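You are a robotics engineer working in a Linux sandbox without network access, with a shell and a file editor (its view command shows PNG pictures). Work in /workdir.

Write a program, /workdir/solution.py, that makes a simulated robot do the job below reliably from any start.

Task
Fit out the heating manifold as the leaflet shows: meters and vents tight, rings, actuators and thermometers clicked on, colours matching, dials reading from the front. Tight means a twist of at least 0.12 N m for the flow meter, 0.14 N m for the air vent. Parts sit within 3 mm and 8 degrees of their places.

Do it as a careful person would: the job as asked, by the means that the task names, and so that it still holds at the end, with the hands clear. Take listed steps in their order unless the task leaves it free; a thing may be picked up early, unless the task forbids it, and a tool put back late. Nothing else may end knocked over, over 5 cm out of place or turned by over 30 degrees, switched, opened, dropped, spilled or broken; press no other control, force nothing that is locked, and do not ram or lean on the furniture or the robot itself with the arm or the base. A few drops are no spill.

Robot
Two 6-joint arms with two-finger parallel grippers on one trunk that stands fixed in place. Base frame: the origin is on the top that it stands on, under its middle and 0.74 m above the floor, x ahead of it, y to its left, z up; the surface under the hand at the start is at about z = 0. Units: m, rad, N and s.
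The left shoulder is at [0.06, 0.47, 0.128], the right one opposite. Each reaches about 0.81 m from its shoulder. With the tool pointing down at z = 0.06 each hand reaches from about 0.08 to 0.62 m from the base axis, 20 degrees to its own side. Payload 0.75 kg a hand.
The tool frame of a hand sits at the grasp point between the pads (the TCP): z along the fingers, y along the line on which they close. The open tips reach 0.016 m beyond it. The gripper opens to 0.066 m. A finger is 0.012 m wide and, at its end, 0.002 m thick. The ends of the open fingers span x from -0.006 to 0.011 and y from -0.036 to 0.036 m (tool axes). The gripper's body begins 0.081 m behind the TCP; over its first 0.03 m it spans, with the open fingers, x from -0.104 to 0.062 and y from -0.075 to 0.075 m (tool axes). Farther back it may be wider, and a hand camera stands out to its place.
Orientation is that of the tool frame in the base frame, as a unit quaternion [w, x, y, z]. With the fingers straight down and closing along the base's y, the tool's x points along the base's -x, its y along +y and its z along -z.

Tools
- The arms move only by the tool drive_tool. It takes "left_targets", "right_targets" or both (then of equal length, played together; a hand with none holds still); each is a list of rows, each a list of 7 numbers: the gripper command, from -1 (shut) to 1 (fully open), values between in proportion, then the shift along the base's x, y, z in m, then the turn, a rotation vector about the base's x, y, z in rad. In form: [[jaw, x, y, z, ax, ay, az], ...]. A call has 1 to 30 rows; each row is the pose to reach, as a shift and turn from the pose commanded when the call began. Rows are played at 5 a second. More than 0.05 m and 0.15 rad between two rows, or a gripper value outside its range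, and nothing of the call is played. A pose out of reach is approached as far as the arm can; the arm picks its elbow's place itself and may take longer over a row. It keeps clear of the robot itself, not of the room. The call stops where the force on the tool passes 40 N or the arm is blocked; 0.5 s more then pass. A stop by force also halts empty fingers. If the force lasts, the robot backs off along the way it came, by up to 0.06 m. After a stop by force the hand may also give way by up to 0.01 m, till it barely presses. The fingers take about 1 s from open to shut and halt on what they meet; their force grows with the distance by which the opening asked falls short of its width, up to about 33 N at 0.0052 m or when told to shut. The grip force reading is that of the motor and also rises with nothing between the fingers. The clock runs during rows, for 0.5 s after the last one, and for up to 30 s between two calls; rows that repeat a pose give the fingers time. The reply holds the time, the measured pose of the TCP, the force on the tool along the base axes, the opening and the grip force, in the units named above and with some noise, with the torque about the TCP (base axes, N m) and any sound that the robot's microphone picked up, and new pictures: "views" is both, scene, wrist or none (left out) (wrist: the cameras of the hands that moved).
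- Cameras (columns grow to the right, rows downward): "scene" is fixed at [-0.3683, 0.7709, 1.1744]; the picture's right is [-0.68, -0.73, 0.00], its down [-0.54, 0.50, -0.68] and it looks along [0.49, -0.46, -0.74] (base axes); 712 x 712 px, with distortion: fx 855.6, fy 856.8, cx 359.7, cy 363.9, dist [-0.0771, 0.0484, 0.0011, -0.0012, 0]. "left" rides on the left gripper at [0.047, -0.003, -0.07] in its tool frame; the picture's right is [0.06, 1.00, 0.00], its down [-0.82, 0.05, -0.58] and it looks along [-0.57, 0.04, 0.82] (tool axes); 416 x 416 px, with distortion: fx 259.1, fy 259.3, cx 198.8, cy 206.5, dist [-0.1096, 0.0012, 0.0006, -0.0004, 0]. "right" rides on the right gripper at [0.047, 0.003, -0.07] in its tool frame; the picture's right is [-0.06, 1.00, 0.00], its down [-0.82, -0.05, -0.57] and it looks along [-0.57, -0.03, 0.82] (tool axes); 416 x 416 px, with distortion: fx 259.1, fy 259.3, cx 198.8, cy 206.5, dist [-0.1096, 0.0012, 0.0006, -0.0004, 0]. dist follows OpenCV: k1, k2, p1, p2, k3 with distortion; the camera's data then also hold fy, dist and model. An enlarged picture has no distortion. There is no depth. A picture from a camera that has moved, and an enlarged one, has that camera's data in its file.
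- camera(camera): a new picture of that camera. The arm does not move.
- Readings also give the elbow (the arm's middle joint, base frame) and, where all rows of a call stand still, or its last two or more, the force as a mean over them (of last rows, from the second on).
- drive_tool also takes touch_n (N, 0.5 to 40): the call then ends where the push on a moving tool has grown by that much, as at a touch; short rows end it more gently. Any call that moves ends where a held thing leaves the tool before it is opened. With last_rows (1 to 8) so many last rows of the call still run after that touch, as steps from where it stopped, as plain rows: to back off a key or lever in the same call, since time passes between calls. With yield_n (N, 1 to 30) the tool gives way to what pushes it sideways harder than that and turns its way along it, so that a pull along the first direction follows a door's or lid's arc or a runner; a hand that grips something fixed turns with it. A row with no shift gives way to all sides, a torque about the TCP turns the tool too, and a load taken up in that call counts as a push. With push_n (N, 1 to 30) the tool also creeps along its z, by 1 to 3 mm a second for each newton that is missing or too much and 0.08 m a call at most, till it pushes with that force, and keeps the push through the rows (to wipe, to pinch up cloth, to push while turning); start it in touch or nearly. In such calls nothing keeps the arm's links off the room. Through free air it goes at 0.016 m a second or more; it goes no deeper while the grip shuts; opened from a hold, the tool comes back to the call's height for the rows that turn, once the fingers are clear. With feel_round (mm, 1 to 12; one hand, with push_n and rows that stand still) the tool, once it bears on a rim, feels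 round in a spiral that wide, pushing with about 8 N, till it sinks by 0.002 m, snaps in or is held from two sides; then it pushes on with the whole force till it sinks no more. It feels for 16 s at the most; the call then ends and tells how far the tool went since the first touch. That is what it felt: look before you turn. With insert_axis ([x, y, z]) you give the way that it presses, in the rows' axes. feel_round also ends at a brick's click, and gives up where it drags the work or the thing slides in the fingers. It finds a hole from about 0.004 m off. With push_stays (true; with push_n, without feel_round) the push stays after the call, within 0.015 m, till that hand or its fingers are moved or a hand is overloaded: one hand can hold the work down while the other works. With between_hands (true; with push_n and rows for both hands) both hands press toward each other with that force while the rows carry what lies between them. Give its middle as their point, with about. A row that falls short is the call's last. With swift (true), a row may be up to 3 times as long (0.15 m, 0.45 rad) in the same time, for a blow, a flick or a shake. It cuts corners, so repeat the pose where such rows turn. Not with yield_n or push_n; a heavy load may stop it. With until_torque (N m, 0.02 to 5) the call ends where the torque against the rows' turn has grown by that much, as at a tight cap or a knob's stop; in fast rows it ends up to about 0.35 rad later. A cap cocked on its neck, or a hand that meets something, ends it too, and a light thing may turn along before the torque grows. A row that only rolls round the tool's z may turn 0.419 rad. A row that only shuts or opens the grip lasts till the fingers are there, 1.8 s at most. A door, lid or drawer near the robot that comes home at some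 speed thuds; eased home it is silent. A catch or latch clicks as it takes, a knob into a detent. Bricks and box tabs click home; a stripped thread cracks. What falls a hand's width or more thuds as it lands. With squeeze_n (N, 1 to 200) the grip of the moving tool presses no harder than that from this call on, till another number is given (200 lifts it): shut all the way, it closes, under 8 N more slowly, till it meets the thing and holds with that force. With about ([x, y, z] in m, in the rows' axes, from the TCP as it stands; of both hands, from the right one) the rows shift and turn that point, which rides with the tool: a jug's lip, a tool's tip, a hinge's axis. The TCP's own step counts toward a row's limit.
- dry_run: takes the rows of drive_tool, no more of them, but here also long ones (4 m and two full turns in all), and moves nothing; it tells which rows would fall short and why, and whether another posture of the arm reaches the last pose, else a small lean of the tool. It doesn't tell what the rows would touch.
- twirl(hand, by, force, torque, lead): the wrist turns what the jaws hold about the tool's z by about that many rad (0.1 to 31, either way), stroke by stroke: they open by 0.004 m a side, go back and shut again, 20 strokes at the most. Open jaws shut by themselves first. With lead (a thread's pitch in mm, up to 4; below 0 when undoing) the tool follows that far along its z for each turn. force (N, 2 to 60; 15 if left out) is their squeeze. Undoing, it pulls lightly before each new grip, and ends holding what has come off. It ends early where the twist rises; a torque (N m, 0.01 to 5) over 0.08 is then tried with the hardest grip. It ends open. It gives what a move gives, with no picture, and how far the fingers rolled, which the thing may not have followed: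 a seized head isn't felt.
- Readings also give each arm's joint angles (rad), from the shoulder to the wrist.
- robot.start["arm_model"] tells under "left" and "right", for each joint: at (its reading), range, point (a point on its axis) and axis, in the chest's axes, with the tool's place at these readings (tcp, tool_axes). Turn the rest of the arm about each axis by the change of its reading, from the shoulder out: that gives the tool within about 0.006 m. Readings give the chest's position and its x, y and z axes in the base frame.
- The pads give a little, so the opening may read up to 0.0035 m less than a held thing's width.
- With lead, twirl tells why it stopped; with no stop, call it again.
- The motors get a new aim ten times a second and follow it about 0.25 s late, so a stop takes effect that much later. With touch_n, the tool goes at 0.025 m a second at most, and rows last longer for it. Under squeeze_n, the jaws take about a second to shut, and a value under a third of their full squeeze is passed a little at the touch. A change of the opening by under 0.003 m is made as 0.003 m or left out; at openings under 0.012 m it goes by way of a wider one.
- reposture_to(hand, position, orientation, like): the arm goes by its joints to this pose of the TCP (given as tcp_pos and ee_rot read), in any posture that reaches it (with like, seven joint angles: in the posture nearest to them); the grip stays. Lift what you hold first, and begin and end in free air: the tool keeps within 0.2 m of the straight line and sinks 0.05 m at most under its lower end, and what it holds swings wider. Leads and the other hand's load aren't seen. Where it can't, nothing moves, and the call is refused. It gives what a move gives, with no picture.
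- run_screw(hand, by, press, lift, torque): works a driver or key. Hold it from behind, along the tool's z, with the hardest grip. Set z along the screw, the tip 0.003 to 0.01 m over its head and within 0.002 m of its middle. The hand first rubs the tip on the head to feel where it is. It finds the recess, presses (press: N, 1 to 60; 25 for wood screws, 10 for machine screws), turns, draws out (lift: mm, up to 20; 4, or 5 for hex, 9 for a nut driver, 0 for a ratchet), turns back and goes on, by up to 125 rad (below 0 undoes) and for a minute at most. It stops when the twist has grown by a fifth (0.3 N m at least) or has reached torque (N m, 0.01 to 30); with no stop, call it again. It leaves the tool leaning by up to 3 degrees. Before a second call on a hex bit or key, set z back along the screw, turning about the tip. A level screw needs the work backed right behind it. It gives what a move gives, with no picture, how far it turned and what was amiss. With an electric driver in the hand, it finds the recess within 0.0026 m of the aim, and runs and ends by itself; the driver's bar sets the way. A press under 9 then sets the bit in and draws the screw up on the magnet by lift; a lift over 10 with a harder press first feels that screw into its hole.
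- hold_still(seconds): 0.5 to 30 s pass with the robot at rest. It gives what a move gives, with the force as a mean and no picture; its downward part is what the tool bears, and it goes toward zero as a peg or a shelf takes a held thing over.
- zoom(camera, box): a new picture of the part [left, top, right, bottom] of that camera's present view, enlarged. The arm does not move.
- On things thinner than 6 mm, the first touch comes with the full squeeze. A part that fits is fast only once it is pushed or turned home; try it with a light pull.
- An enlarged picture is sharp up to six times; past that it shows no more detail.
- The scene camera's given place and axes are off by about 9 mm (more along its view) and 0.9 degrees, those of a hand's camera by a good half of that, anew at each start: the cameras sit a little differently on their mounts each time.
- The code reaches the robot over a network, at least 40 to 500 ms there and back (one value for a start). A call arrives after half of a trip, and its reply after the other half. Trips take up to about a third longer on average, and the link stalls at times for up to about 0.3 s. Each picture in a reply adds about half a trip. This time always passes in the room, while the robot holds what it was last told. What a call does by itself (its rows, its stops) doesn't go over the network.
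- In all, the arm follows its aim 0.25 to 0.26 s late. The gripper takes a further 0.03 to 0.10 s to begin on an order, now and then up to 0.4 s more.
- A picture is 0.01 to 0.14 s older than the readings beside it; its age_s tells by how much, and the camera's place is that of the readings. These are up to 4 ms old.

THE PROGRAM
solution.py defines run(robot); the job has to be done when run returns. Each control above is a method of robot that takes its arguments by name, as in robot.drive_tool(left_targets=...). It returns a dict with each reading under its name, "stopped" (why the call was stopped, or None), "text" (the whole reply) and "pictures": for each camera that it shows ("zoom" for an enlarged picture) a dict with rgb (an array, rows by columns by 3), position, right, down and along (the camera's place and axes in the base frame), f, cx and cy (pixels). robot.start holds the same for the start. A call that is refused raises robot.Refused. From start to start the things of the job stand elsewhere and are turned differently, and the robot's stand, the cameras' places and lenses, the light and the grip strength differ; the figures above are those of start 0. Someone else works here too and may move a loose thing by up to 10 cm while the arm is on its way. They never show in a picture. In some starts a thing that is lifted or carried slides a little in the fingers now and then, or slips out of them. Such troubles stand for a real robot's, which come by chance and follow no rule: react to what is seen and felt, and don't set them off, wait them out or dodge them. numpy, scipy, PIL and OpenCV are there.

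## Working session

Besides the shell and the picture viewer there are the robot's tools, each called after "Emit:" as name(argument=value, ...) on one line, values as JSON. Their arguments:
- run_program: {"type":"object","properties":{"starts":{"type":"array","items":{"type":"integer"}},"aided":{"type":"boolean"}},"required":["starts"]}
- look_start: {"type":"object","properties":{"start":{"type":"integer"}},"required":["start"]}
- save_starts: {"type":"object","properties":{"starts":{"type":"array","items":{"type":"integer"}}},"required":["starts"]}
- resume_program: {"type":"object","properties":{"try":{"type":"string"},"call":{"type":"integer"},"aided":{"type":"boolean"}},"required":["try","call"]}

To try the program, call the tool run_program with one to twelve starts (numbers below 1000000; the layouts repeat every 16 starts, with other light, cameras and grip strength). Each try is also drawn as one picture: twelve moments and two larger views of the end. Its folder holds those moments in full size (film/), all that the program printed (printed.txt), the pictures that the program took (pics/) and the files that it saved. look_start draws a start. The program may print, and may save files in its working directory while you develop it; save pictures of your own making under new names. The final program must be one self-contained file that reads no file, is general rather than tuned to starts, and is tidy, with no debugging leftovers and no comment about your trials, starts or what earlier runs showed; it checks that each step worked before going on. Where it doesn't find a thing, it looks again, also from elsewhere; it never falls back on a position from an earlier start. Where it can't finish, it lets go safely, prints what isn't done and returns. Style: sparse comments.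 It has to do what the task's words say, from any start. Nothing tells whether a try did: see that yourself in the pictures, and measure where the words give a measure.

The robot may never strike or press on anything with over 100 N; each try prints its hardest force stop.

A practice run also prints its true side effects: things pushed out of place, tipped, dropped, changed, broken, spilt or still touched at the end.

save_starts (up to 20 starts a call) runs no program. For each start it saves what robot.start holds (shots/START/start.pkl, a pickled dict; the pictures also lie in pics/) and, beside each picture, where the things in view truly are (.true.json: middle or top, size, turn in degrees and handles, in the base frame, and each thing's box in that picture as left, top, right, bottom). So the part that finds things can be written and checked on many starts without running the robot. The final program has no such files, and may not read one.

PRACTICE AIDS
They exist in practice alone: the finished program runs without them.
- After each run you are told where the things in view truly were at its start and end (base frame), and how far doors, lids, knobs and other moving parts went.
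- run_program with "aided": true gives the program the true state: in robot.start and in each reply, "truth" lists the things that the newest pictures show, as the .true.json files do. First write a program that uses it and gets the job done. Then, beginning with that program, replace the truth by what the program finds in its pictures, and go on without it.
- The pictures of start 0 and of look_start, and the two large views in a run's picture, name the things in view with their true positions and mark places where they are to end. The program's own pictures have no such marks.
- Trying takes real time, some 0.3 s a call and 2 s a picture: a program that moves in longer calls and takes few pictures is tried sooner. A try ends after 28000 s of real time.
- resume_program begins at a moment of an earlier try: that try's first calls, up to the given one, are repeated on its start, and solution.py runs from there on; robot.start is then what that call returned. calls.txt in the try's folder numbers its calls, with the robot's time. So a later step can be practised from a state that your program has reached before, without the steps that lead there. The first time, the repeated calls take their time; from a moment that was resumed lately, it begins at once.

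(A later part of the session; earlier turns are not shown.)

```bash
cd /workdir; wc -l src/*; cat src/a_geom.py src/b_fit.py
```

```text
  256 src/a_geom.py
  232 src/b_fit.py
  125 src/c_models.py
  363 src/d_arm.py
  332 src/e_world.py
  228 src/f_plan.py
  406 src/g_job.py
 1942 total
import itertools
import re

import numpy as np
import cv2
from scipy import ndimage
from scipy.optimize import linear_sum_assignment
from scipy.spatial import ConvexHull
from scipy.spatial.transform import Rotation

MM = 0.001
EX, EY, EZ = np.eye(3)
DOWN = np.diag([-1.0, 1.0, -1.0])


# ---------------------------------------------------------------- geometry

def rot(v):
    return cv2.Rodrigues(np.array(v, float))[0]


def rotvec(R):
    return Rotation.from_matrix(R).as_rotvec()


def norm(v):
    return float(np.linalg.norm(v))


def unit(v):
    return np.asarray(v, float) / max(norm(v), 1e-12)


def wrap(a):
    return (a + np.pi) % (2 * np.pi) - np.pi


def swing(a, b):
    """The smallest rotation vector that turns direction a into b."""
    axis = np.cross(a, b)
    return unit(axis) * np.arctan2(norm(axis), np.dot(a, b))


def heading(v):
    return float(np.arctan2(v[1], v[0]))


class Pose:
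    def __init__(self, p=(0, 0, 0), R=None):
        self.p = np.array(p, float)
        self.R = np.eye(3) if R is None else np.array(R, float)

    def __mul__(self, other):
        return Pose(self(other.p), self.R @ other.R)

    def __call__(self, points):
        return np.asarray(points, float) @ self.R.T + self.p

    def inv(self):
        return Pose(-self.p @ self.R, self.R.T)

    def moved(self, shift, turn=(0, 0, 0)):
        return Pose(self.p + shift, rot(turn) @ self.R)

    def minus(self, other):
        return np.r_[self.p - other.p, rotvec(self.R @ other.R.T)]

    @property
    def axis(self):
        return self.R[:, 2]

    @property
    def yaw(self):
        return heading(self.R[:, 0])


class View:
    """A picture with its lens and the pose of its camera."""

    def __init__(self, picture):
        u, _, v = np.linalg.svd(np.array([picture[k] for k in ("right", "down", "along")], float).T)
        self.given = self.pose = Pose(picture["position"], u @ v)
        self.f = np.array([picture["f"], picture.get("fy", picture["f"])], float)
        self.c = np.array([picture["cx"], picture["cy"]], float)
        self.dist = np.array(picture.get("dist", [0] * 5), float)
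        self.rgb = np.asarray(picture["rgb"])
        self.image = self.rgb.astype(np.float32)
        self.size = np.array(self.rgb.shape[1::-1])
        self.blocked = np.zeros(self.rgb.shape[:2], bool)
        self.tones = balanced(self.image)

    def pixel(self, local):
        depth = np.maximum(local[..., 2], 1e-4)
        x, y = local[..., 0] / depth, local[..., 1] / depth
        r = np.minimum(x * x + y * y, 2.5)
        k1, k2, p1, p2, k3 = self.dist
        g = 1 + r * (k1 + r * (k2 + r * k3))
        return np.stack([x * g + 2 * p1 * x * y + p2 * (r + 2 * x * x),
                         y * g + p1 * (r + 2 * y * y) + 2 * p2 * x * y], -1) * self.f + self.c

    def project(self, points):
        return self.pixel((np.asarray(points, float) - self.pose.p) @ self.pose.R)

    def rays(self, uv):
        uv = np.asarray(uv, float)
        local = np.concatenate([(uv - self.c) / self.f, np.ones(uv.shape[:-1] + (1,))], -1)
        for _ in range(12 if self.dist.any() else 0):
            local[..., :2] += 1.15 * (uv - self.pixel(local)) / self.f
        return local @ self.pose.R.T / np.linalg.norm(local, axis=-1, keepdims=True)

    def on_level(self, uv, z):
        d = self.rays(uv)
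        return self.pose.p + d * ((z - self.pose.p[2]) / np.minimum(d[..., 2], -1e-3))[..., None]

    def inside(self, uv, margin=0):
        return np.all((uv >= margin) & (uv <= self.size - 1 - margin), -1)

    def free(self, uv, margin=2):
        ij = np.clip(np.round(uv).astype(int), 0, self.size - 1)
        return self.inside(uv, margin) & ~self.blocked[ij[..., 1], ij[..., 0]]

    def sample(self, uv, image=None):
        image = self.image if image is None else image
        flat = uv.reshape(-1, 2)
        at = [flat[:, 1], flat[:, 0]]
        planes = [ndimage.map_coordinates(image[..., k], at, order=1, mode="nearest")
                  for k in range(image.shape[2])]
        return np.stack(planes, -1).reshape(uv.shape[:-1] + (-1,))


# ---------------------------------------------------------------- solids

class Lathe:
    """A turned solid; its profile is a chain of (radius, height) in mm."""

    def __init__(self, stuff, profile, at=(0, 0)):
        self.stuff = STUFF.index(stuff)
        self.profile = np.array(profile, float) * MM
        self.at = np.array([at[0], at[1], 0]) * MM
        low, high = self.profile[:, 1].min(), self.profile[:, 1].max()
        self.middle = self.at + EZ * (low + high) / 2
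        self.girth, self.half = self.profile[:, 0].max(), (high - low) / 2
        self.radius = np.hypot(self.girth, self.half)
        self.corners = np.array([(*xy, z) for r, z in self.profile for xy in polygon(r, 8, self.at[:2])])

    def distance(self, points):
        off = points - self.middle
        return np.maximum(np.hypot(off[:, 0], off[:, 1]) - self.girth, np.abs(off[:, 2]) - self.half)

    def cast(self, eye, d):
        o = eye - self.at
        best = np.full(len(d), np.inf)
        dd, od, oo = d[:, 0] ** 2 + d[:, 1] ** 2, d[:, :2] @ o[:2], o[:2] @ o[:2]
        for (r0, z0), (r1, z1) in zip(self.profile, self.profile[1:]):
            if abs(z1 - z0) < 1e-9:
                t = (z0 - o[2]) / d[:, 2]
                rr = oo + t * (2 * od + t * dd)
                best = np.where((t > 0) & (t < best) & ((rr - r0 * r0) * (rr - r1 * r1) <= 0), t, best)
                continue
            k = (r1 - r0) / (z1 - z0)
            r = r0 + k * (o[2] - z0)
            a, b = dd - (k * d[:, 2]) ** 2, od - r * k * d[:, 2]
            root = np.sqrt(b * b - a * (oo - r * r))
            for t in ((-b - root) / a, (-b + root) / a):
                z = o[2] + t * d[:, 2]
                best = np.where((t > 0) & (t < best) & ((z - z0) * (z - z1) <= 0), t, best)
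        return best

    def curves(self, eye, spacing):
        for r, z in self.profile:
            if r > 0:
                a = np.linspace(0, 2 * np.pi, int(2 * np.pi * r / spacing) + 6, endpoint=False)
                c, s = np.cos(a), np.sin(a)
                yield self.at + np.c_[r * c, r * s, z + 0 * a], np.c_[-s, c, 0 * a]
        o = eye - self.at
        for (r0, z0), (r1, z1) in zip(self.profile, self.profile[1:]):
            if abs(z1 - z0) > 1.5 * spacing:
                cos = (r0 + (r1 - r0) / (z1 - z0) * (o[2] - z0)) / max(np.hypot(o[0], o[1]), 1e-9)
                if abs(cos) < 1:
                    for a in np.arctan2(o[1], o[0]) + np.array([-1, 1]) * np.arccos(cos):
                        out = np.array([np.cos(a), np.sin(a), 0])
                        yield segment(self.at + r0 * out + z0 * EZ, self.at + r1 * out + z1 * EZ, spacing)


class Hull:
    """The convex hull of some corners (mm); without edges it only hides other things."""

    def __init__(self, stuff, corners, edges=True):
        self.stuff = STUFF.index(stuff)
        self.corners = np.array(corners, float) * MM
        hull = ConvexHull(self.corners)
        self.planes = np.unique(hull.equations.round(9), axis=0)
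        self.edges = sorted({tuple(np.sort(np.delete(hull.simplices[a], k)))
                             for a, around in enumerate(hull.neighbors) for k, b in enumerate(around)
                             if edges and hull.equations[a, :3] @ hull.equations[b, :3] < 0.9999})
        self.middle = self.corners.mean(0)
        self.radius = np.linalg.norm(self.corners - self.middle, axis=1).max()

    def distance(self, points):
        return (self.planes[:, :3] @ points.T + self.planes[:, 3:]).max(0)

    def cast(self, eye, d):
        rate = d @ self.planes[:, :3].T
        t = -(self.planes[:, :3] @ eye + self.planes[:, 3]) / rate
        enter, leave = np.where(rate < 0, t, -np.inf).max(1), np.where(rate > 0, t, np.inf).min(1)
        return np.where((enter <= leave) & (enter > 0), enter, np.inf)

    def curves(self, eye, spacing):
        for a, b in self.edges:
            if norm(self.corners[a] - self.corners[b]) > spacing:
                yield segment(self.corners[a], self.corners[b], spacing)


def segment(a, b, spacing):
    n = int(norm(b - a) / spacing + 0.37) + 1
    return a + np.outer((np.arange(n) + 0.5) / n, b - a), np.tile(unit(b - a), (n, 1))


def prism(stuff, outline, low, high, edges=True, order=(0, 1, 2)):
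    corners = np.array([(a, b, z) for a, b in outline for z in (low, high)])
    return Hull(stuff, corners[:, order], edges)


def box(stuff, x0, x1, y0, y1, z0, z1, edges=True):
    return prism(stuff, [(x0, y0), (x1, y0), (x1, y1), (x0, y1)], z0, z1, edges)


def polygon(radius, sides, at=(0, 0), phase=0.0):
    a = phase + 2 * np.pi * np.arange(sides) / sides
    return np.c_[np.cos(a), np.sin(a)] * radius + at


def skin(solid, spacing):
    """Points all over a convex solid."""
    weights = np.array([(a, b, 16 - a - b) for a in range(17) for b in range(17 - a)]) / 16
    points = (weights @ solid.corners[ConvexHull(solid.corners).simplices]).reshape(-1, 3)
    return np.r_[solid.corners, points[np.unique(np.round(points / spacing), axis=0, return_index=True)[1]]]


def cast(bodies, eye, rays):
    """Distance to the first surface along each ray, its stuff and its body (-1: the table)."""
    with np.errstate(all="ignore"):
        depth = np.full(len(rays), 9.0)
        stuff = np.full(len(rays), STUFF.index("wood"))
        owner = np.full(len(rays), -1)
        for index, (solids, pose) in enumerate(bodies):
            o, d = pose.inv()(eye), rays @ pose.R
            for solid in solids:
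                to = solid.middle - o
                near = np.flatnonzero((d @ to) ** 2 >= to @ to - solid.radius ** 2)
                if len(near):
                    t = solid.cast(o, d[near])
                    first = t < depth[near]
                    near = near[first]
                    depth[near], stuff[near], owner[near] = t[first], solid.stuff, index
    return depth, stuff, owner


# ---------------------------------------------------------------- fitting solids to pictures

# Each stuff's colour in shade and in light, and the scatter of its log red/green and green/blue.
COLOURS = {
    "wood": ((66, 42, 26), (150, 112, 84), 0.045, 0.06),
    "tray": ((57, 35, 14), (179, 137, 88), 0.04, 0.07),
    "plate": ((90, 84, 75), (215, 207, 198), 0.035, 0.05),
    "steel": ((75, 65, 54), (205, 199, 194), 0.04, 0.06),
    "brass": ((67, 41, 11), (222, 193, 118), 0.05, 0.14),
    "bronze": ((66, 29, 3), (135, 86, 32), 0.09, 0.17),
    "black": ((8, 5, 2), (54, 48, 41), 0.09, 0.12),
    "grey": ((42, 36, 31), (145, 136, 128), 0.04, 0.05),
    "white": ((88, 74, 60), (220, 212, 205), 0.04, 0.05),
    "dial": ((167, 157, 149), (245, 236, 234), 0.05, 0.05),
    "glass": ((56, 43, 38), (148, 118, 104), 0.15, 0.07),
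    "red": ((62, 8, 4), (190, 65, 57), 0.22, 0.12),
    "wine": ((22, 0, 0), (75, 11, 9), 0.23, 0.06),
    "blue": ((21, 29, 49), (92, 125, 174), 0.17, 0.12),
    "yellow": ((110, 87, 22), (235, 210, 85), 0.05, 0.15),
    "green": ((28, 62, 26), (94, 140, 93), 0.13, 0.08),
    "orange": ((130, 62, 24), (220, 142, 85), 0.08, 0.13),
    "purple": ((58, 35, 72), (134, 100, 156), 0.07, 0.12),
}
STUFF = list(COLOURS)


def features(rgb):
    log = np.log(np.asarray(rgb, np.float32) + 10)
    return np.stack([log.mean(-1), log[..., 0] - log[..., 1], log[..., 1] - log[..., 2]], -1)


SHADE, LIGHT = (features([row[k] for row in COLOURS.values()]) for k in (0, 1))
MEAN, TREND = (LIGHT + SHADE) / 2, (LIGHT - SHADE) / 3
SCATTER = np.array([(0, *row[2:]) for row in COLOURS.values()], np.float32)
SPREAD = np.hypot(TREND, SCATTER)
UNKNOWN = 2.0


def balanced(image):
    """The features of a picture without its colour cast, going by the table's wood."""
    image, wood = cv2.GaussianBlur(image, (0, 0), 0.7), np.array([108, 76, 53], np.float32)
    some, gain = image[::4, ::4].reshape(-1, 3), 1
    for window in ((1.0, 0.16, 0.22), (0.7, 0.08, 0.12)):
        near = some[np.all(np.abs(features(some * gain) - features(wood)) < window, -1)]
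        if len(near) > 200:
            shift = np.median(np.log(wood / near), 0)
            gain = np.exp(shift - 0.4 * shift.mean())
    return features(image * gain)


class Patch:
    """The colours at some pixels, set against what the known bodies would show there."""

    def __init__(self, view, bodies, uv, area=1.0):
        u, v = np.clip(np.round(uv).astype(int), 0, view.size - 1).T
        self.eye, self.rays, self.seen, self.area = view.pose.p, view.rays(uv), view.free(uv, 0), area
        self.depth, self.stuff, self.owner = cast(bodies, self.eye, self.rays)
        off = view.tones[v, u][:, None] - MEAN
        light = off[..., 0] / TREND[:, 0]
        oddness = light ** 2 + sum(((off[..., k] - light * TREND[:, k]) / SCATTER[:, k]) ** 2 for k in (1, 2))
        self.misfit = np.minimum(oddness / 2 + np.log(TREND[:, 0] * SCATTER[:, 1:].prod(1)), UNKNOWN)

    def gain(self, body):
        """How much better a body explains the colours: in all, for each pixel, and the share of it in sight."""
        depth, stuff, owner = cast([body], self.eye, self.rays)
        shown = np.flatnonzero((owner == 0) & (depth < self.depth) & self.seen)
        total = np.clip(self.misfit[shown, self.stuff[shown]] - self.misfit[shown, stuff[shown]], -3, 3).sum()
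        return total * self.area, total / max(len(shown), 1), len(shown) / max(np.sum(owner == 0), 1)


def patch_around(view, bodies, point, radius, steps=40):
    reach = np.linspace(-1, 1, steps) * 1.25 * radius * view.f[0] / max((point - view.pose.p) @ view.pose.axis, 0.03)
    grid = np.stack(np.meshgrid(reach, reach), -1).reshape(-1, 2)
    return Patch(view, bodies, view.project(point) + grid, (reach[1] - reach[0]) ** 2)


class Outline:
    """The points where the chosen bodies show a clean edge between two stuffs."""

    def __init__(self, view, bodies, chosen, step=3.0, gap=2.0, margin=3):
        eye = view.pose.p
        points, tangents, source = [], [], []
        for k in chosen:
            solids, pose = bodies[k]
            local = pose.inv()(eye)
            for solid in solids:
                spacing = step * norm(local - solid.middle) / view.f[0]
                for p, t in solid.curves(local, spacing):
                    points.append(pose(p))
                    tangents.append(t @ pose.R.T)
                    source.append(np.full(len(p), k))
        points, tangents, source = map(np.concatenate, (points, tangents, source))
        uv = view.project(points)
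        along = view.project(points + 1e-5 * tangents) - uv
        length = np.linalg.norm(along, axis=1)
        normal = np.c_[along[:, 1], -along[:, 0]] / np.maximum(length, 1e-12)[:, None]
        ahead = (points - eye) @ view.pose.axis > 0.5 * np.linalg.norm(points - eye, axis=1)
        keep = np.flatnonzero(ahead & (length > 1e-9) & (view.free(uv, margin) if margin > 0
                                                         else view.inside(uv, margin)))

        def both_sides(width):
            probes = np.r_[uv[keep] - width * normal[keep], uv[keep] + width * normal[keep]]
            return [a.reshape(2, -1) for a in cast(bodies, eye, view.rays(probes))]

        depth, stuff, _ = both_sides(0.08)
        miss = np.abs(depth.min(0) - np.linalg.norm(points[keep] - eye, axis=1))
        good = (stuff[0] != stuff[1]) & (miss < 0.002 + 0.01 * depth.min(0))
        keep, stuff = keep[good], stuff[:, good]
        change = MEAN[stuff[1]] - MEAN[stuff[0]]
        weight = change / (SPREAD[stuff[0]] ** 2 + SPREAD[stuff[1]] ** 2)
        contrast = np.sum(weight * change, 1)
        good = (both_sides(gap)[1] == stuff).all(0) & (contrast > 3)
        keep = keep[good]
        self.points, self.normal, self.source = points[keep], normal[keep], source[keep]
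        self.stuff = stuff[:, good]
        self.weight = weight[good] / contrast[good, None]

    def __len__(self):
        return len(self.points)

    def measure(self, view, uv, reach):
        """How far along its normal each edge lies in the picture, and how strong it is (1: as expected)."""
        s = np.arange(-int(2 * reach) - 5, int(2 * reach) + 6) / 2
        rgb = view.sample(uv[:, None] + s[None, :, None] * self.normal[:, None])
        level = ndimage.gaussian_filter1d(np.einsum("nsk,nk->ns", features(rgb), self.weight), 1.0, axis=1)
        rise = level[:, 8:-2] - level[:, 2:-8]
        best = (np.minimum(rise, 0.9) + 0.1 * rise - 0.2 * (s[5:-5] / reach) ** 2).argmax(1)
        row = np.arange(len(best))
        window = rgb[row[:, None], best[:, None] + np.arange(11)]
        before = window[:, :2].mean(1)
        change = window[:, -2:].mean(1) - before
        share = np.einsum("nsk,nk->ns", window - before[:, None], change)
        share = np.clip(share / np.maximum((change ** 2).sum(1), 1)[:, None], 0, 1)
        return s[best + 5] + (0.5 - share[:, 1:-1].mean(1)) * 4.5, rise[row, best]


class Fit:
    """Moves some bodies together, about a pivot, until their outline lies on the picture's edges.

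    freedom has one row (shift, turn) for each way in which they may move, one sigma long.
    """

    def __init__(self, view, bodies, chosen, pivot, freedom, step=3.0):
        self.view, self.bodies, self.chosen, self.step = view, bodies, list(chosen), step
        self.pivot, self.freedom = np.array(pivot, float), np.array(freedom, float)
        self.x = np.zeros(len(self.freedom))
        self.covariance = np.eye(len(self.x))
        self.count, self.share = 0, 0.0

    def motion(self, x=None):
        twist = (self.x if x is None else x) @ self.freedom
        R = rot(twist[3:])
        return Pose(self.pivot + twist[:3] - R @ self.pivot, R)

    def outline(self, step, **options):
        move = self.motion()
        bodies = [(solids, move * pose if k in self.chosen else pose)
                  for k, (solids, pose) in enumerate(self.bodies)]
        edges = Outline(self.view, bodies, self.chosen, step, **options)
        edges.rest = move.inv()(edges.points)
        return edges

    def flow(self, edges):
        uv = self.view.project(self.motion()(edges.rest))
        return uv, np.stack([(self.view.project(self.motion(self.x + 1e-4 * e)(edges.rest)) - uv) / 1e-4
                             for e in np.eye(len(self.x))], -1)

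    def search(self, widths=(7, 4), tries=2500):
        """Random search through the freedom, for a start that is many pixels off."""
        rng = np.random.default_rng(0)
        edges = self.outline(self.step * 1.5, margin=-15)
        if len(edges) < 8:
            return self
        some = rng.permutation(len(edges))[:260]
        uv, flow = (a[some] for a in self.flow(edges))
        normal, weight = edges.normal[some], edges.weight[some].astype(np.float32)
        metric = np.einsum("nik,nil->kl", flow, flow) / len(uv)
        trials = rng.normal(size=(tries, len(self.x))) * 1.3 - self.x
        trials[0] = 0
        size = self.view.size
        for width in widths:
            blurred = features(cv2.GaussianBlur(self.view.image, (0, 0), width / 2.5))
            jitter = np.linalg.cholesky(np.linalg.inv(metric * len(self.x) / width ** 2 + 4 * np.eye(len(self.x))))
            for _ in range(2):
                at = uv + np.einsum("nik,tk->tni", flow, trials)
                rise, seen = 0, True
                for side in (-1, 1):
                    ij = np.round(at + side * 0.55 * width * normal).astype(np.int32)
                    u, v = np.clip(ij[..., 0], 0, size[0] - 1), np.clip(ij[..., 1], 0, size[1] - 1)
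                    seen = seen & (u == ij[..., 0]) & (v == ij[..., 1]) & ~self.view.blocked[v, u]
                    rise = rise + side * np.einsum("tnk,nk->tn", blurred[v, u], weight)
                score = np.where(seen, np.clip(rise, -0.6, 0.6), 0.08).mean(1)
                score -= 0.004 * np.sum((trials + self.x) ** 2, 1)
                top = trials[np.argsort(-score)[:20]]
                children = np.repeat(top, max(tries // 80, 4), 0)
                trials = np.r_[top, children + rng.normal(size=children.shape) @ jitter.T * 0.8]
        self.x = self.x + top[0]
        return self

    def refine(self, reaches=(4, 2.5, 1.5)):
        edges = None
        for reach in reaches:
            if edges is None or drift > 0.7:
                edges, drift = self.outline(self.step), 0.0
            self.count, self.share = 0, 0.0
            if len(edges) < 8:
                return self
            uv, flow = self.flow(edges)
            offset, strength = edges.measure(self.view, uv, reach)
            slope = np.einsum("nik,ni->nk", flow, edges.normal)
            trust = np.clip((strength - 0.15) / 0.25, 0, 1)
            change = np.zeros(len(self.x))
            for k in range(8):
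                scale = max(reach * 0.7 ** k, 0.3 * reach, 0.55)
                weight = trust / (1 + ((offset - slope @ change) / scale) ** 2) ** 2 / 0.8 ** 2
                normal = slope.T @ (slope * weight[:, None]) + np.eye(len(self.x))
                change = np.linalg.solve(normal, slope.T @ (weight * offset) - self.x)
            self.x = self.x + change
            drift += np.abs(slope @ change).mean()
            self.edges, self.covariance = edges, np.linalg.inv(normal)
            self.hits = (strength > 0.22) & (np.abs(offset - slope @ change) < 0.9)
            self.count, self.share = int(self.hits.sum()), float(self.hits.mean())
        return self


def freedom(shift, turn=(0, 0, 0), frame=None):
    """Rows of a Fit's freedom from the sigmas along and about the axes of a frame."""
    frame = np.eye(3) if frame is None else frame
    sigmas = np.r_[np.broadcast_to(shift, 3), np.broadcast_to(turn, 3)]
    return (np.kron(np.eye(2), frame.T) * sigmas[:, None])[sigmas > 0]
```

```bash
cd /workdir; cat src/c_models.py src/d_arm.py
```

```text
# ---------------------------------------------------------------- the things (sizes in mm)

ROW = 42.5
STATIONS = (82.5, 27.5, -27.5, -82.5)
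WELL_Y, VENT_Y = 140, -138
ROOMS = ("yellow", "green", "orange", "purple")


def manifold_solids(rooms=ROOMS):
    """Origin on the table between the bars; x towards the supply bar, y towards the ball valves."""
    solids = [box("plate", -97.5, 77.5, -179.8, 210.2, 0, 4)]
    for y, colour in zip(STATIONS, rooms):
        solids += [
            box(colour, -94.3, -76.6, y - 22.9, y + 22.9, 4, 4.2),
            Lathe("brass", [(12.1, 58), (12.1, 69.3), (11.3, 70.1), (0, 70.1)], (ROW, y)),
            prism("brass", polygon(16.3, 6, (-ROW, y)), 58, 61),
            Lathe("brass", [(12.9, 61), (12.9, 72.3), (11.4, 73.8), (5, 73.8), (5, 78), (1.5, 79),
                            (1.5, 84), (0, 84)], (-ROW, y))]
        solids += [prism("brass", polygon(10.2, 6, (x, y)), 8.5, 25) for x in (-ROW, ROW)]
    for x, colour in ((-ROW, "blue"), (ROW, "red")):
        section = [(x + a * u, 41.5 + b * v) for a in (-1, 1) for b in (-1, 1)
                   for u, v in ((17.5, 14.5), (15.5, 16.5))]
        solids += [
            prism("steel", section, -159, 164, False, (0, 2, 1)),
            Lathe("brass", [(11.4, 58), (11.4, 69.2), (10.6, 70), (0, 70)], (x, VENT_Y)),
            Lathe("brass", [(8.6, 58), (8.6, 81.8), (8, 82.4), (0, 82.4)], (x, WELL_Y)),
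            box(colour, x - 19.3, x + 19.3, 181.6, 192.9, 65.5, 70.9),
            prism("brass", polygon(14.2, 6, (x, 42.3)), -167.7, -159, order=(0, 2, 1)),
            prism("brass", polygon(14.6, 8, (x, 42.3)), 164, 204.8, order=(0, 2, 1))]
        solids += [box("black", x - 19.3, x + 19.3, y - 7, y + 7, 4, 25) for y in (-111.2, 113)]
    return solids


TRAY = [box("tray", -55, 55, -105, 105, 0, 28)]
TRAY_TOP = 28 * MM
SLOTS = [np.array([x, 53 * (k - 1.5), 0]) * MM for x in (-30, 30) for k in range(4)]
EASEL = [prism("plate", [(0, 2), (3, 1), (151, 257), (148, 258)], -213, 213, order=(0, 2, 1)),
         box("plate", 0, 192, -213, 213, 0, 2)]
EASEL_BULK = [prism("black", [(-3, 0), (148, 260), (195, 0)], -215, 215, False, (0, 2, 1))]
TRUNK = [prism("black", polygon(56, 12), 0, 90, False), prism("black", polygon(30, 8), 90, 900, False)]
ARM_BASE = [prism("black", polygon(108, 8, phase=np.pi / 8), 0, 14, False),
            prism("black", polygon(68, 12), 14, 175, False)]


class Kind:
    """A sort of part, upright on its origin.

    grip is the height of the fingertips and width their distance. Its mark is the stuff by which it is
    spotted and that stuff's height. stem is how deep it stands in the tray, and tilts are the ways in which
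    it can rest on the table. rim, entered and seat are the heights of its origin on the manifold where it
    meets its place, where it stops sliding in, and where it ends. A push fit is pressed with the fingers
    at the distance press.
    """

    def __init__(self, name, solids, count, mark, tilts, height, grip, width, rim, entered, seat, stem=0, press=0):
        self.name, self.solids, self.count, self.tilts = name, solids, count, np.radians(tilts)
        self.stuff, self.mark = STUFF.index(mark[0]), mark[1] * MM
        self.height, self.grip, self.width = height * MM, grip * MM, width * MM
        self.rim, self.entered, self.seat = rim * MM, entered * MM, seat * MM
        self.stem, self.press = stem * MM, press * MM
        self.threaded, self.dial = bool(stem and not press), bool(stem and press)
        self.corners = np.concatenate([solid.corners for solid in solids])
        self.radius = np.hypot(self.height, self.width) / 2
        self.side = self.tilts[self.tilts > 0][0]
        self.top = self.corners[np.hypot(*self.corners[:, :2].T) > self.press / 2, 2].max()

    def resting(self, R, level=0.0):
        """The height of its origin when it rests on a level, turned that way."""
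        return level - (self.corners @ R[2]).min()


def hoop(outer, inner, bore, radius, low, high):
    return [Lathe(outer, [(bore, low), (radius, low), (radius, high), (bore, high)]),
            Lathe(inner, [(bore, high), (bore, low)])]


METER = Kind("flow meter", [
    Lathe("bronze", [(0, 0), (7.5, 0), (7.5, 10)]),
    Lathe("black", [(7.5, 10), (12.3, 10), (12.3, 23.8), (7.05, 23.8)]),
    Lathe("glass", [(7.05, 23.8), (7.05, 62), (5, 64), (0, 64)])],
    4, ("black", 19), (0, 94), height=64, grip=14, width=25, rim=70, entered=66, seat=60, stem=10)
VENT = Kind("air vent", [
    Lathe("bronze", [(0, 0), (7, 0), (7, 10), (11.3, 10), (11.3, 15), (13.6, 15.5), (13.6, 49.7)]),
    Lathe("brass", [(13.6, 49.7), (13.2, 50.7), (4.1, 50.7)]), Lathe("black", [(4.1, 50.7), (4.1, 58), (0, 58)])],
    2, ("bronze", 36), (0, 90), height=58, grip=30, width=28, rim=70, entered=64, seat=60, stem=10)
COLLAR = Kind("lock collar", hoop("red", "wine", 7.8, 12.2, 0.7, 11.5),
              4, ("red", 8), (0, 90), height=12, grip=3, width=25, rim=124, entered=84, seat=84)
RING = Kind("adapter ring", hoop("grey", "black", 13.45, 17.6, 1, 10.9),
            4, ("grey", 9), (0, 90), height=12, grip=3, width=35, rim=74, entered=64, seat=62, press=29)
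ACTUATORS = {colour: Kind(colour + " actuator", [
    Lathe("white", [(18.5, 0), (21, 0), (21, 42)]), Lathe("grey", [(18.5, 0), (18.5, 8), (0, 8)]),
    Lathe(colour, [(21, 42), (21, 46.6), (17.5, 50), (8, 50)]), Lathe("white", [(8, 50), (8, 51.6), (0, 51.6)])],
    1, (colour, 47), (0, 90, 180), height=52, grip=28, width=42, rim=74, entered=68, seat=66, press=24)
    for colour in ROOMS}
THERMOMETERS = {colour: Kind(colour + " thermometer", [
    Lathe("steel", [(0, 0), (3, 0), (3, 21)]), Lathe("dial", [(17.3, 33.8), (0, 33.8)]),
    Lathe(colour, [(3, 21), (19.4, 21), (19.4, 32.8), (18.4, 33.8), (17.3, 33.8)])],
    1, (colour, 28), (52, 90, 180), height=34, grip=24, width=39, rim=82.4, entered=74, seat=61.4, stem=21, press=32)
    for colour in ("red", "blue")}
KINDS = [METER, VENT, COLLAR, RING, *ACTUATORS.values(), *THERMOMETERS.values()]


def finger_solids(side):
    """One finger in the tool's axes, measured from its tip's inner face."""
    tip = [(8.7, 0, 16.9), (-1.5, 0, 16.8), (-27.4, 7.15, -55), (18.5, 6.4, -36), (18.9, 24.5, -36),
           (-20.6, 24.5, -36)]
    knuckle = [(x, y, z) for y in (5, 34) for x, z in ((19, -35), (27, -42), (31, -54), (31, -75), (-30, -75),
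                                                        (-29, -55))]
    return [Hull("black", np.array(tip) * (1, side, 1)), Hull("black", np.array(knuckle) * (1, side, 1), False)]


TIP = 16.5 * MM
FINGERS = {side: finger_solids(side) for side in (-1, 1)}
FINGER_SKIN = np.concatenate([skin(solid, spacing * MM) for solid, spacing in zip(
    FINGERS[1] + [box("black", -6, 11, 0, 3, 8, 16.5)], (9, 12, 6))])
PALM_SKIN = np.concatenate([skin(box("black", -104, 62, -75, 75, -86, -81), 13 * MM),
                            skin(box("black", -104, 62, -75, 75, -150, -110), 45 * MM),
                            skin(box("black", 30, 62, -20, 20, -81, -62), 14 * MM)])


def hand_skin(opening):
    finger = FINGER_SKIN + EY * opening / 2
    return np.r_[finger, finger * (1, -1, 1), PALM_SKIN]


# ---------------------------------------------------------------- the arms

JOINTS = (0, 1, 3, 4, 5, 6)
OPEN = 0.066
# Prior of the calibration: joint offsets, camera mount (shift, turn), base (shift, turn).
CALIBRATION = np.r_[0.015, 0.012, 0.015, 0.055, 0.04, 0.055, [0.005] * 3, [0.007] * 3,
                    0.022, 0.022, 0.005, 0.004, 0.004, 0.012]
BAND = np.array([0.0042, 0.002, 0.003, 0.0015, 0.001, 0.005])
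STIFFNESS = np.array([60, 265, 227, 20, 70, 20])
READING_NOISE = np.r_[[0.00025] * 3, [0.0012] * 3]


class Mishap(Exception):
    """Something did not go as planned; the step has to look again."""


def floats(values):
    return [float(v) for v in values]


def about(point, v):
    R = rot(v)
    return Pose(point - R @ point, R)


class Chain:
    """Kinematics of one arm as its motors see it."""

    def __init__(self, model, chest):
        self.axes, self.points, whole = [], [], Pose(chest)
        for j in JOINTS:
            axis, point = np.array(model["axis"][j]), np.array(model["point"][j])
            self.axes.append(whole.R @ unit(axis))
            self.points.append(whole(point))
            whole = whole * about(point, -unit(axis) * model["at"][j])
        self.tool = whole * Pose(model["tcp"], np.array(model["tool_axes"]).T)
        self.tool.R = rot(rotvec(self.tool.R))
        self.limits = np.array([model["range"][j] for j in JOINTS])
        self.shoulder, self.elbow, self.wrist = self.points[1], self.points[2], self.points[4]
        self.upper, self.fore = norm(self.elbow - self.shoulder), norm(self.wrist - self.elbow)
        self.wrist_in_tool = self.tool.inv()(self.wrist)

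    def forward(self, q):
        """The tool's pose, and each joint's axis and a point on it."""
        whole, axes, points = Pose(), [], []
        for axis, point, angle in zip(self.axes, self.points, q):
            axes.append(whole.R @ axis)
            points.append(whole(point))
            whole = whole * about(point, axis * angle)
        return whole * self.tool, np.array(axes), np.array(points)

    def pose(self, q):
        return self.forward(q)[0]

    def jacobian(self, q, point=None):
        tool, axes, points = self.forward(q)
        return np.r_[np.cross(axes, (tool.p if point is None else point) - points).T, axes.T]

    def inverse(self, pose, polish=2):
        """Elbow-up joint angles for a pose, and how far the wrist is from full stretch."""
        def elevation(v):
            return np.arctan2(v[2], v[0])

        to = pose(self.wrist_in_tool) - self.shoulder
        slack = self.upper + self.fore - norm(to)
        span = np.clip(norm(to), 0.05, self.upper + self.fore - 1e-4)
        upper = np.arctan2(to[2], np.hypot(*to[:2])) + np.arccos(
            (self.upper ** 2 + span ** 2 - self.fore ** 2) / (2 * self.upper * span))
        bend = np.arccos((span ** 2 - self.upper ** 2 - self.fore ** 2) / (2 * self.upper * self.fore))
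        q = np.zeros(6)
        q[0] = np.arctan2(to[1], to[0]) * self.axes[0][2]
        q[1] = elevation(self.elbow - self.shoulder) - upper
        q[2] = wrap(elevation(self.wrist - self.elbow) - (upper - bend) - q[1])
        rest = self.pose(q).R.T @ pose.R
        roll, pitch = self.tool.R.T @ self.axes[3], self.tool.R.T @ self.axes[4]
        frame = np.c_[roll, pitch, np.cross(roll, pitch)]
        q[3:] = Rotation.from_matrix(frame.T @ rest @ frame).as_euler("XYX")
        q[5] *= np.sign(self.axes[3] @ self.axes[5])
        for _ in range(polish if slack > 0.002 else 0):
            q += np.linalg.lstsq(self.jacobian(q), pose.minus(self.pose(q)), rcond=1e-3)[0]
        return q, slack


class Arm:
    """An arm that learns from its camera where its hand truly is, and allows for its joints' friction."""

    def __init__(self, robot, name):
        self.robot, self.name = robot, name
        self.chain = Chain(robot.start["arm_model"][name], robot.start["chest position"])
        self.forget()
        self.lean = np.zeros(6)
        self.jaw = 1.0
        self.held = self.hold = None
        self.target = None
        self.sounds = ""
        self.read(robot.start)
        self.aim = self.reading.R
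        self.mount = self.reading.inv() * View(robot.start["pictures"][name]).given

    def read(self, reply):
        w, x, y, z = reply[self.name + "_ee_rot"]
        self.reading = Pose(reply[self.name + "_tcp_pos"], Rotation.from_quat([x, y, z, w]).as_matrix())
        self.q = self.chain.inverse(self.reading)[0]
        self.width = reply[self.name + "_gripper_width"]
        self.force = np.array(reply[self.name + "_ft_force"])
        self.torque = np.array(reply[self.name + "_ft_torque"])
        self.sounds += str(reply.get("heard") or "")

    # ---- where the hand truly is

    def forget(self):
        self.error, self.error_covariance = np.zeros(18), np.diag(CALIBRATION ** 2)
        self.sightings, self.local = [], np.zeros(3)

    def base(self):
        return Pose(self.error[12:15] + self.local) * about(self.chain.shoulder, self.error[15:])

    @property
    def shoulder(self):
        return self.chain.shoulder + self.error[12:15]

    def true_pose(self, q):
        return self.base() * self.chain.pose(q + self.error[:6])

    @property
    def pose(self):
        return self.true_pose(self.q)

    @property
    def true_mount(self):
        return self.mount.moved(self.error[6:9], self.error[9:12])

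    def joints_for(self, pose, polish=2):
        q, slack = self.chain.inverse(self.base().inv() * pose, polish)
        return q - self.error[:6], slack

    def allows(self, q):
        inside = np.all((q > self.chain.limits[:, 0] + 0.05) & (q < self.chain.limits[:, 1] - 0.05))
        return inside and abs(q[3]) < 1.5 and q[4] > 0.25

    def reaches(self, pose, spare=0.007):
        q, slack = self.joints_for(pose, 0)
        return slack > spare and self.allows(q)

    def within_reach(self, pose):
        """The pose, with the fingers swung outwards as far as the arm needs to get there."""
        sideways = unit(np.cross(pose.p - self.shoulder, EZ))
        for angle in np.arange(0, 1.0, 0.01):
            swung = pose.moved(0, sideways * angle)
            if norm(swung(self.chain.wrist_in_tool) - self.shoulder) < self.chain.upper + self.chain.fore - 0.004:
                if swung.p[2] < 0.06 or self.joints_for(swung, 0)[0][4] < self.chain.limits[4, 1] - 0.04:
                    break
        return swung

    def camera_model(self, q):
        """The camera's pose and its derivative by the calibration; for q None, in the tool's frame."""
        slope = np.zeros((6, 18))
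        if q is None:
            slope[:, 6:12] = np.eye(6)
            return self.true_mount, slope
        tool = self.true_pose(q)
        camera = tool * self.true_mount
        slope[:, :6] = self.chain.jacobian(q + self.error[:6], self.base().inv()(camera.p))
        slope[:, 6:12] = np.kron(np.eye(2), tool.R)
        slope[:, 12:] = np.eye(6)
        slope[:3, 15:] = np.cross(np.eye(3), camera.p - self.chain.shoulder).T
        return camera, slope

    def calibrate(self, q, camera, covariance):
        self.sightings.append((q, camera, np.linalg.inv(covariance)))
        if len(self.sightings) > 50:
            del self.sightings[20]
        for _ in range(4 if len(self.sightings) < 12 else 1):
            normal = np.diag(CALIBRATION ** -2)
            pull = -normal @ self.error
            for q, seen, information in self.sightings:
                expected, slope = self.camera_model(q)
                miss = seen.minus(expected)
                weight = information / (1 + (miss @ information @ miss / 40 if len(self.sightings) > 8 else 0))
                normal = normal + slope.T @ weight @ slope
                pull = pull + slope.T @ weight @ miss
            self.error_covariance = np.linalg.inv(normal)
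            self.error = self.error + self.error_covariance @ pull

    def fingers(self, tool=None):
        tool = self.pose if tool is None else tool
        return [(FINGERS[side], tool * Pose(side * EY * self.width / 2)) for side in (-1, 1)]

    def look(self):
        """A picture, taken again if the hand had not come to rest."""
        for _ in range(3):
            reply = self.robot.camera(camera=self.name)
            self.sounds += str(reply.get("heard") or "")
            view = View(reply["pictures"][self.name])
            before, self.reading = self.reading, view.given * self.mount.inv()
            if norm(self.reading.minus(before) / READING_NOISE) < 2.5:
                break
        view.q = self.q = self.chain.inverse(self.reading)[0]
        view.pose = self.camera_model(view.q)[0]
        return view

    def sight(self, view, bodies, chosen, on_hand=False, focus=None):
        """Fits bodies of known place and learns from it; what error is left at the focus is allowed for locally."""
        q, self.local = None if on_hand else view.q, np.zeros(3)
        view.pose, slope = self.camera_model(q)
        noise = np.diag(READING_NOISE ** 2) * (0.2 if on_hand else 1)
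        prior = slope @ self.error_covariance @ slope.T + 9 * noise
        fit = Fit(view, bodies, chosen, view.pose.p, np.linalg.cholesky(prior).T)
        spread = np.sqrt(np.trace(prior[:3, :3])) / 0.15 + np.sqrt(np.trace(prior[3:, 3:]))
        if spread > 0.03:
            fit.search((12, 8, 4) if spread > 0.06 else (5,), 7000 if spread > 0.06 else 600)
        fit.refine((4, 3, 2, 1.5) if spread > 0.03 else (3, 1.5, 1.5))
        seen = fit.motion().inv() * view.pose
        good = fit.count > (40 if on_hand else 90) and fit.share > 0.5
        if good:
            information = np.linalg.inv(fit.covariance) - 0.999 * np.eye(6)
            unbiased = np.linalg.solve(information, np.linalg.solve(fit.covariance, fit.x))
            covariance = fit.freedom.T @ np.linalg.inv(information) @ fit.freedom
            self.calibrate(q, fit.motion(unbiased).inv() * view.pose, 3 * covariance + noise)
            if focus is not None:
                self.local = np.clip(0.7 * (focus - (self.camera_model(q)[0] * seen.inv())(focus)), -0.002, 0.002)
        view.pose = self.camera_model(view.q)[0]
        return good

    # ---- moving

    def lag(self, q, lean):
        """How far the joints' aim lies beyond where they come to rest."""
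        _, axes, points = self.chain.forward(q)
        lever = np.cross(axes, points[5] - points)[:, 2]
        return lean * (BAND + np.abs(lever) * (0, 0.018, 0.012, 0, 0, 0)) + lever * (0, 0.035, 0.03, 0, 0, 0)

    def present_aim(self):
        """The joints' aim: known from the last move if the hand bears on something, else from where it rests."""
        return self.q + self.lag(self.q, self.lean) if self.target is None else self.target

    def send(self, rows, target):
        rows = [[self.jaw] + floats(row) for row in rows]
        reply = self.robot.drive_tool(**{self.name + "_targets": rows})
        self.read(reply)
        stopped = reply["stopped"] or ""
        last = re.search(r"in row (\d+)", stopped)
        if "measured one" in stopped:
            self.aim, self.target, self.lean = self.reading.R, self.q, np.zeros(6)
        else:
            self.aim = rot(rows[min(int(last[1]), len(rows)) - 1 if last else -1][4:]) @ self.aim
            self.target = None if stopped else target
        return stopped

    def play(self, aims, jaw=None, bearing=False):
        """Sends the rows for a list of joint aims."""
        self.jaw = self.jaw if jaw is None else float(np.clip(2 * jaw / OPEN - 1, -1, 1))
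        miss = rotvec(self.aim @ self.chain.pose(aims[0]).R.T)
        offset = np.r_[0, 0, 0, np.linalg.lstsq(self.chain.jacobian(aims[0])[3:, 3:], miss, rcond=0.05)[0]]
        poses = [self.chain.pose(aims[0] + offset)]
        for before, q in zip(aims, aims[1:]):
            step = self.chain.pose(q + offset).minus(poses[-1])
            count = int(max(norm(step[:3]) / 0.047, norm(step[3:]) / 0.14)) + 1
            poses += [self.chain.pose(between + offset) for between in np.linspace(before, q, count + 1)[1:]]
        stopped = ""
        while len(poses) > 1 and not stopped:
            rows = []
            for pose in poses[1:31]:
                row = pose.minus(poses[0])
                if rows and norm(row[3:]) > 2.6:
                    break
                rows.append(row)
            poses = poses[len(rows):]
            stopped = self.send(rows, aims[-1] if bearing else None)
        if stopped and not bearing:
            raise Mishap(stopped)

    def roll(self, by):
        """Turns the last joint alone, clockwise as seen from the wrist; returns the twist that it meets."""
        count, sense = int(abs(by) / 0.415) + 1, np.sign(self.chain.axes[5] @ self.chain.tool.axis)
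        rows = [np.r_[0, 0, 0, self.aim[:, 2] * by * (k + 1) / count] for k in range(count)]
        self.lean[5] = sense * np.sign(by)
        stopped = self.send(rows, self.present_aim() + sense * by * np.eye(6)[5])
        if stopped:
            raise Mishap(stopped)
        return -self.torque @ self.reading.axis

    def anchor(self):
        """Tells the arm outright where it is, so that the way in which the tool is aimed is known."""
        aim = self.chain.pose(self.q + self.lag(self.q, 0))
        x, y, z, w = Rotation.from_matrix(aim.R).as_quat()
        self.read(self.robot.reposture_to(hand=self.name, position=floats(aim.p), orientation=floats([w, x, y, z]),
                                          like=floats(np.insert(self.q, 2, 0))))
        self.aim, self.target, self.lean = aim.R, None, np.zeros(6)

    def way(self, corners, start=None, step=0.01):
        """Joint angles along a way from corner to corner (true poses) that bends round the shoulder."""
        way, centre = [self.q if start is None else start], self.shoulder * (1, 1, 0)
        for corner in corners:
            first, last = way[-1], self.joints_for(self.within_reach(corner))[0]
            begin = self.true_pose(first)
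            a, b = begin.p - centre, corner.p - centre
            turn = wrap(heading(b) - heading(a))
            b, axis = rot(-EZ * turn) @ b, rot(-EZ * turn) @ corner.axis
            count = int(max(norm(corner.p - begin.p), abs(last[5] - first[5]) / 10, norm(axis - begin.axis) / 3) / step)
            for t in np.arange(1, count + 1) / (count + 1):
                bent = Pose(a + t * (b - a), rot(t * swing(begin.axis, axis)) @ begin.R)
                q = self.joints_for(self.within_reach(Pose(centre, rot(EZ * t * turn)) * bent), 0)[0]
                q[5] = first[5] + t * (last[5] - first[5])
                way.append(q)
            way.append(last)
        return np.array(way)

    def follow(self, corners, speed=0.04, jaw=None, bearing=False):
        """Goes along the corners at so many metres a row, easing out at the end."""
        way = self.way(corners)
        steps = [self.chain.pose(b).minus(self.chain.pose(a)) for a, b in zip(way, way[1:])]
        cost = np.r_[0, np.cumsum([max(norm(s[:3]) / speed, norm(s[3:]) / 0.125, 1e-6) for s in steps])]
        marks, rate = [cost[-1]], min(0.004 / speed, 0.5)
        while marks[-1] > 1e-9:
            marks.append(max(marks[-1] - min(rate, 0.35 + 0.5 * marks[-1]), 0))
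            rate = min(2 * rate, 1)
        stops = np.array([np.interp(marks[::-1], cost, way[:, j]) for j in range(6)]).T
        aims = [self.present_aim()]
        for before, q in zip(stops, stops[1:]):
            self.lean = np.clip(self.lean + (q - before) / 0.001, -1, 1)
            aims.append(q + self.lag(q, self.lean))
        self.play(aims, jaw, bearing)

    def nudge(self, goal):
        """A short move in which each joint that has to turn is taken through its dead band."""
        aims = [self.present_aim()]
        wanted = self.joints_for(goal)[0] - self.q
        turns = np.abs(wanted) > (0.0005, 0.0006, 0.0007, 0.0015, 0.0015, 0.006)
        wanted, self.lean = wanted * turns, np.where(turns, np.sign(wanted), self.lean)
        step = self.chain.jacobian(self.q) @ wanted
        count = int(max(norm(step[:3]) / 0.006, norm(step[3:]) / 0.05)) + 1
        aims += [q + self.lag(q, self.lean) for q in np.linspace(self.q, self.q + wanted, count + 1)[1:]]
        self.play(aims + aims[-1:])

    def settle(self, goal, tolerance, point=(0, 0, TIP), tries=3):
        """Nudges until a point that rides with the tool is where the goal puts it; returns the miss."""
        goal = self.within_reach(goal)
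        for left in range(tries, -1, -1):
            miss = norm((goal(point) - self.pose(point)) * (1, 1, 0.5))
            if not left or miss < tolerance and norm(goal.minus(self.pose)[3:]) < 0.02:
                return miss
            self.nudge(goal)

    def bear(self, goal, force=0.0):
        """Aims at a pose near by and bears straight down there, whatever holds the hand back."""
        q = self.joints_for(goal)[0]
        loaded = q - force * self.chain.jacobian(q)[2] / STIFFNESS
        first = self.present_aim()
        self.lean = np.clip((loaded - self.q) / 0.005, -1, 1)
        last = loaded + self.lag(q, self.lean)
        count = int(norm(self.chain.pose(last).p - self.chain.pose(first).p) / 0.006) + 1
        self.play([*np.linspace(first, last, count + 1), last], bearing=True)

    def grip(self, opening):
        self.play([self.present_aim()] * 2, opening, self.target is not None)


def hand_pose(p, yaw, tilt=0.0):
    """Fingers down; yaw is the way the camera looks, and tilt swings the fingers that way."""
    return Pose(p, rot(EZ * yaw) @ rot(-EY * tilt) @ DOWN)
```

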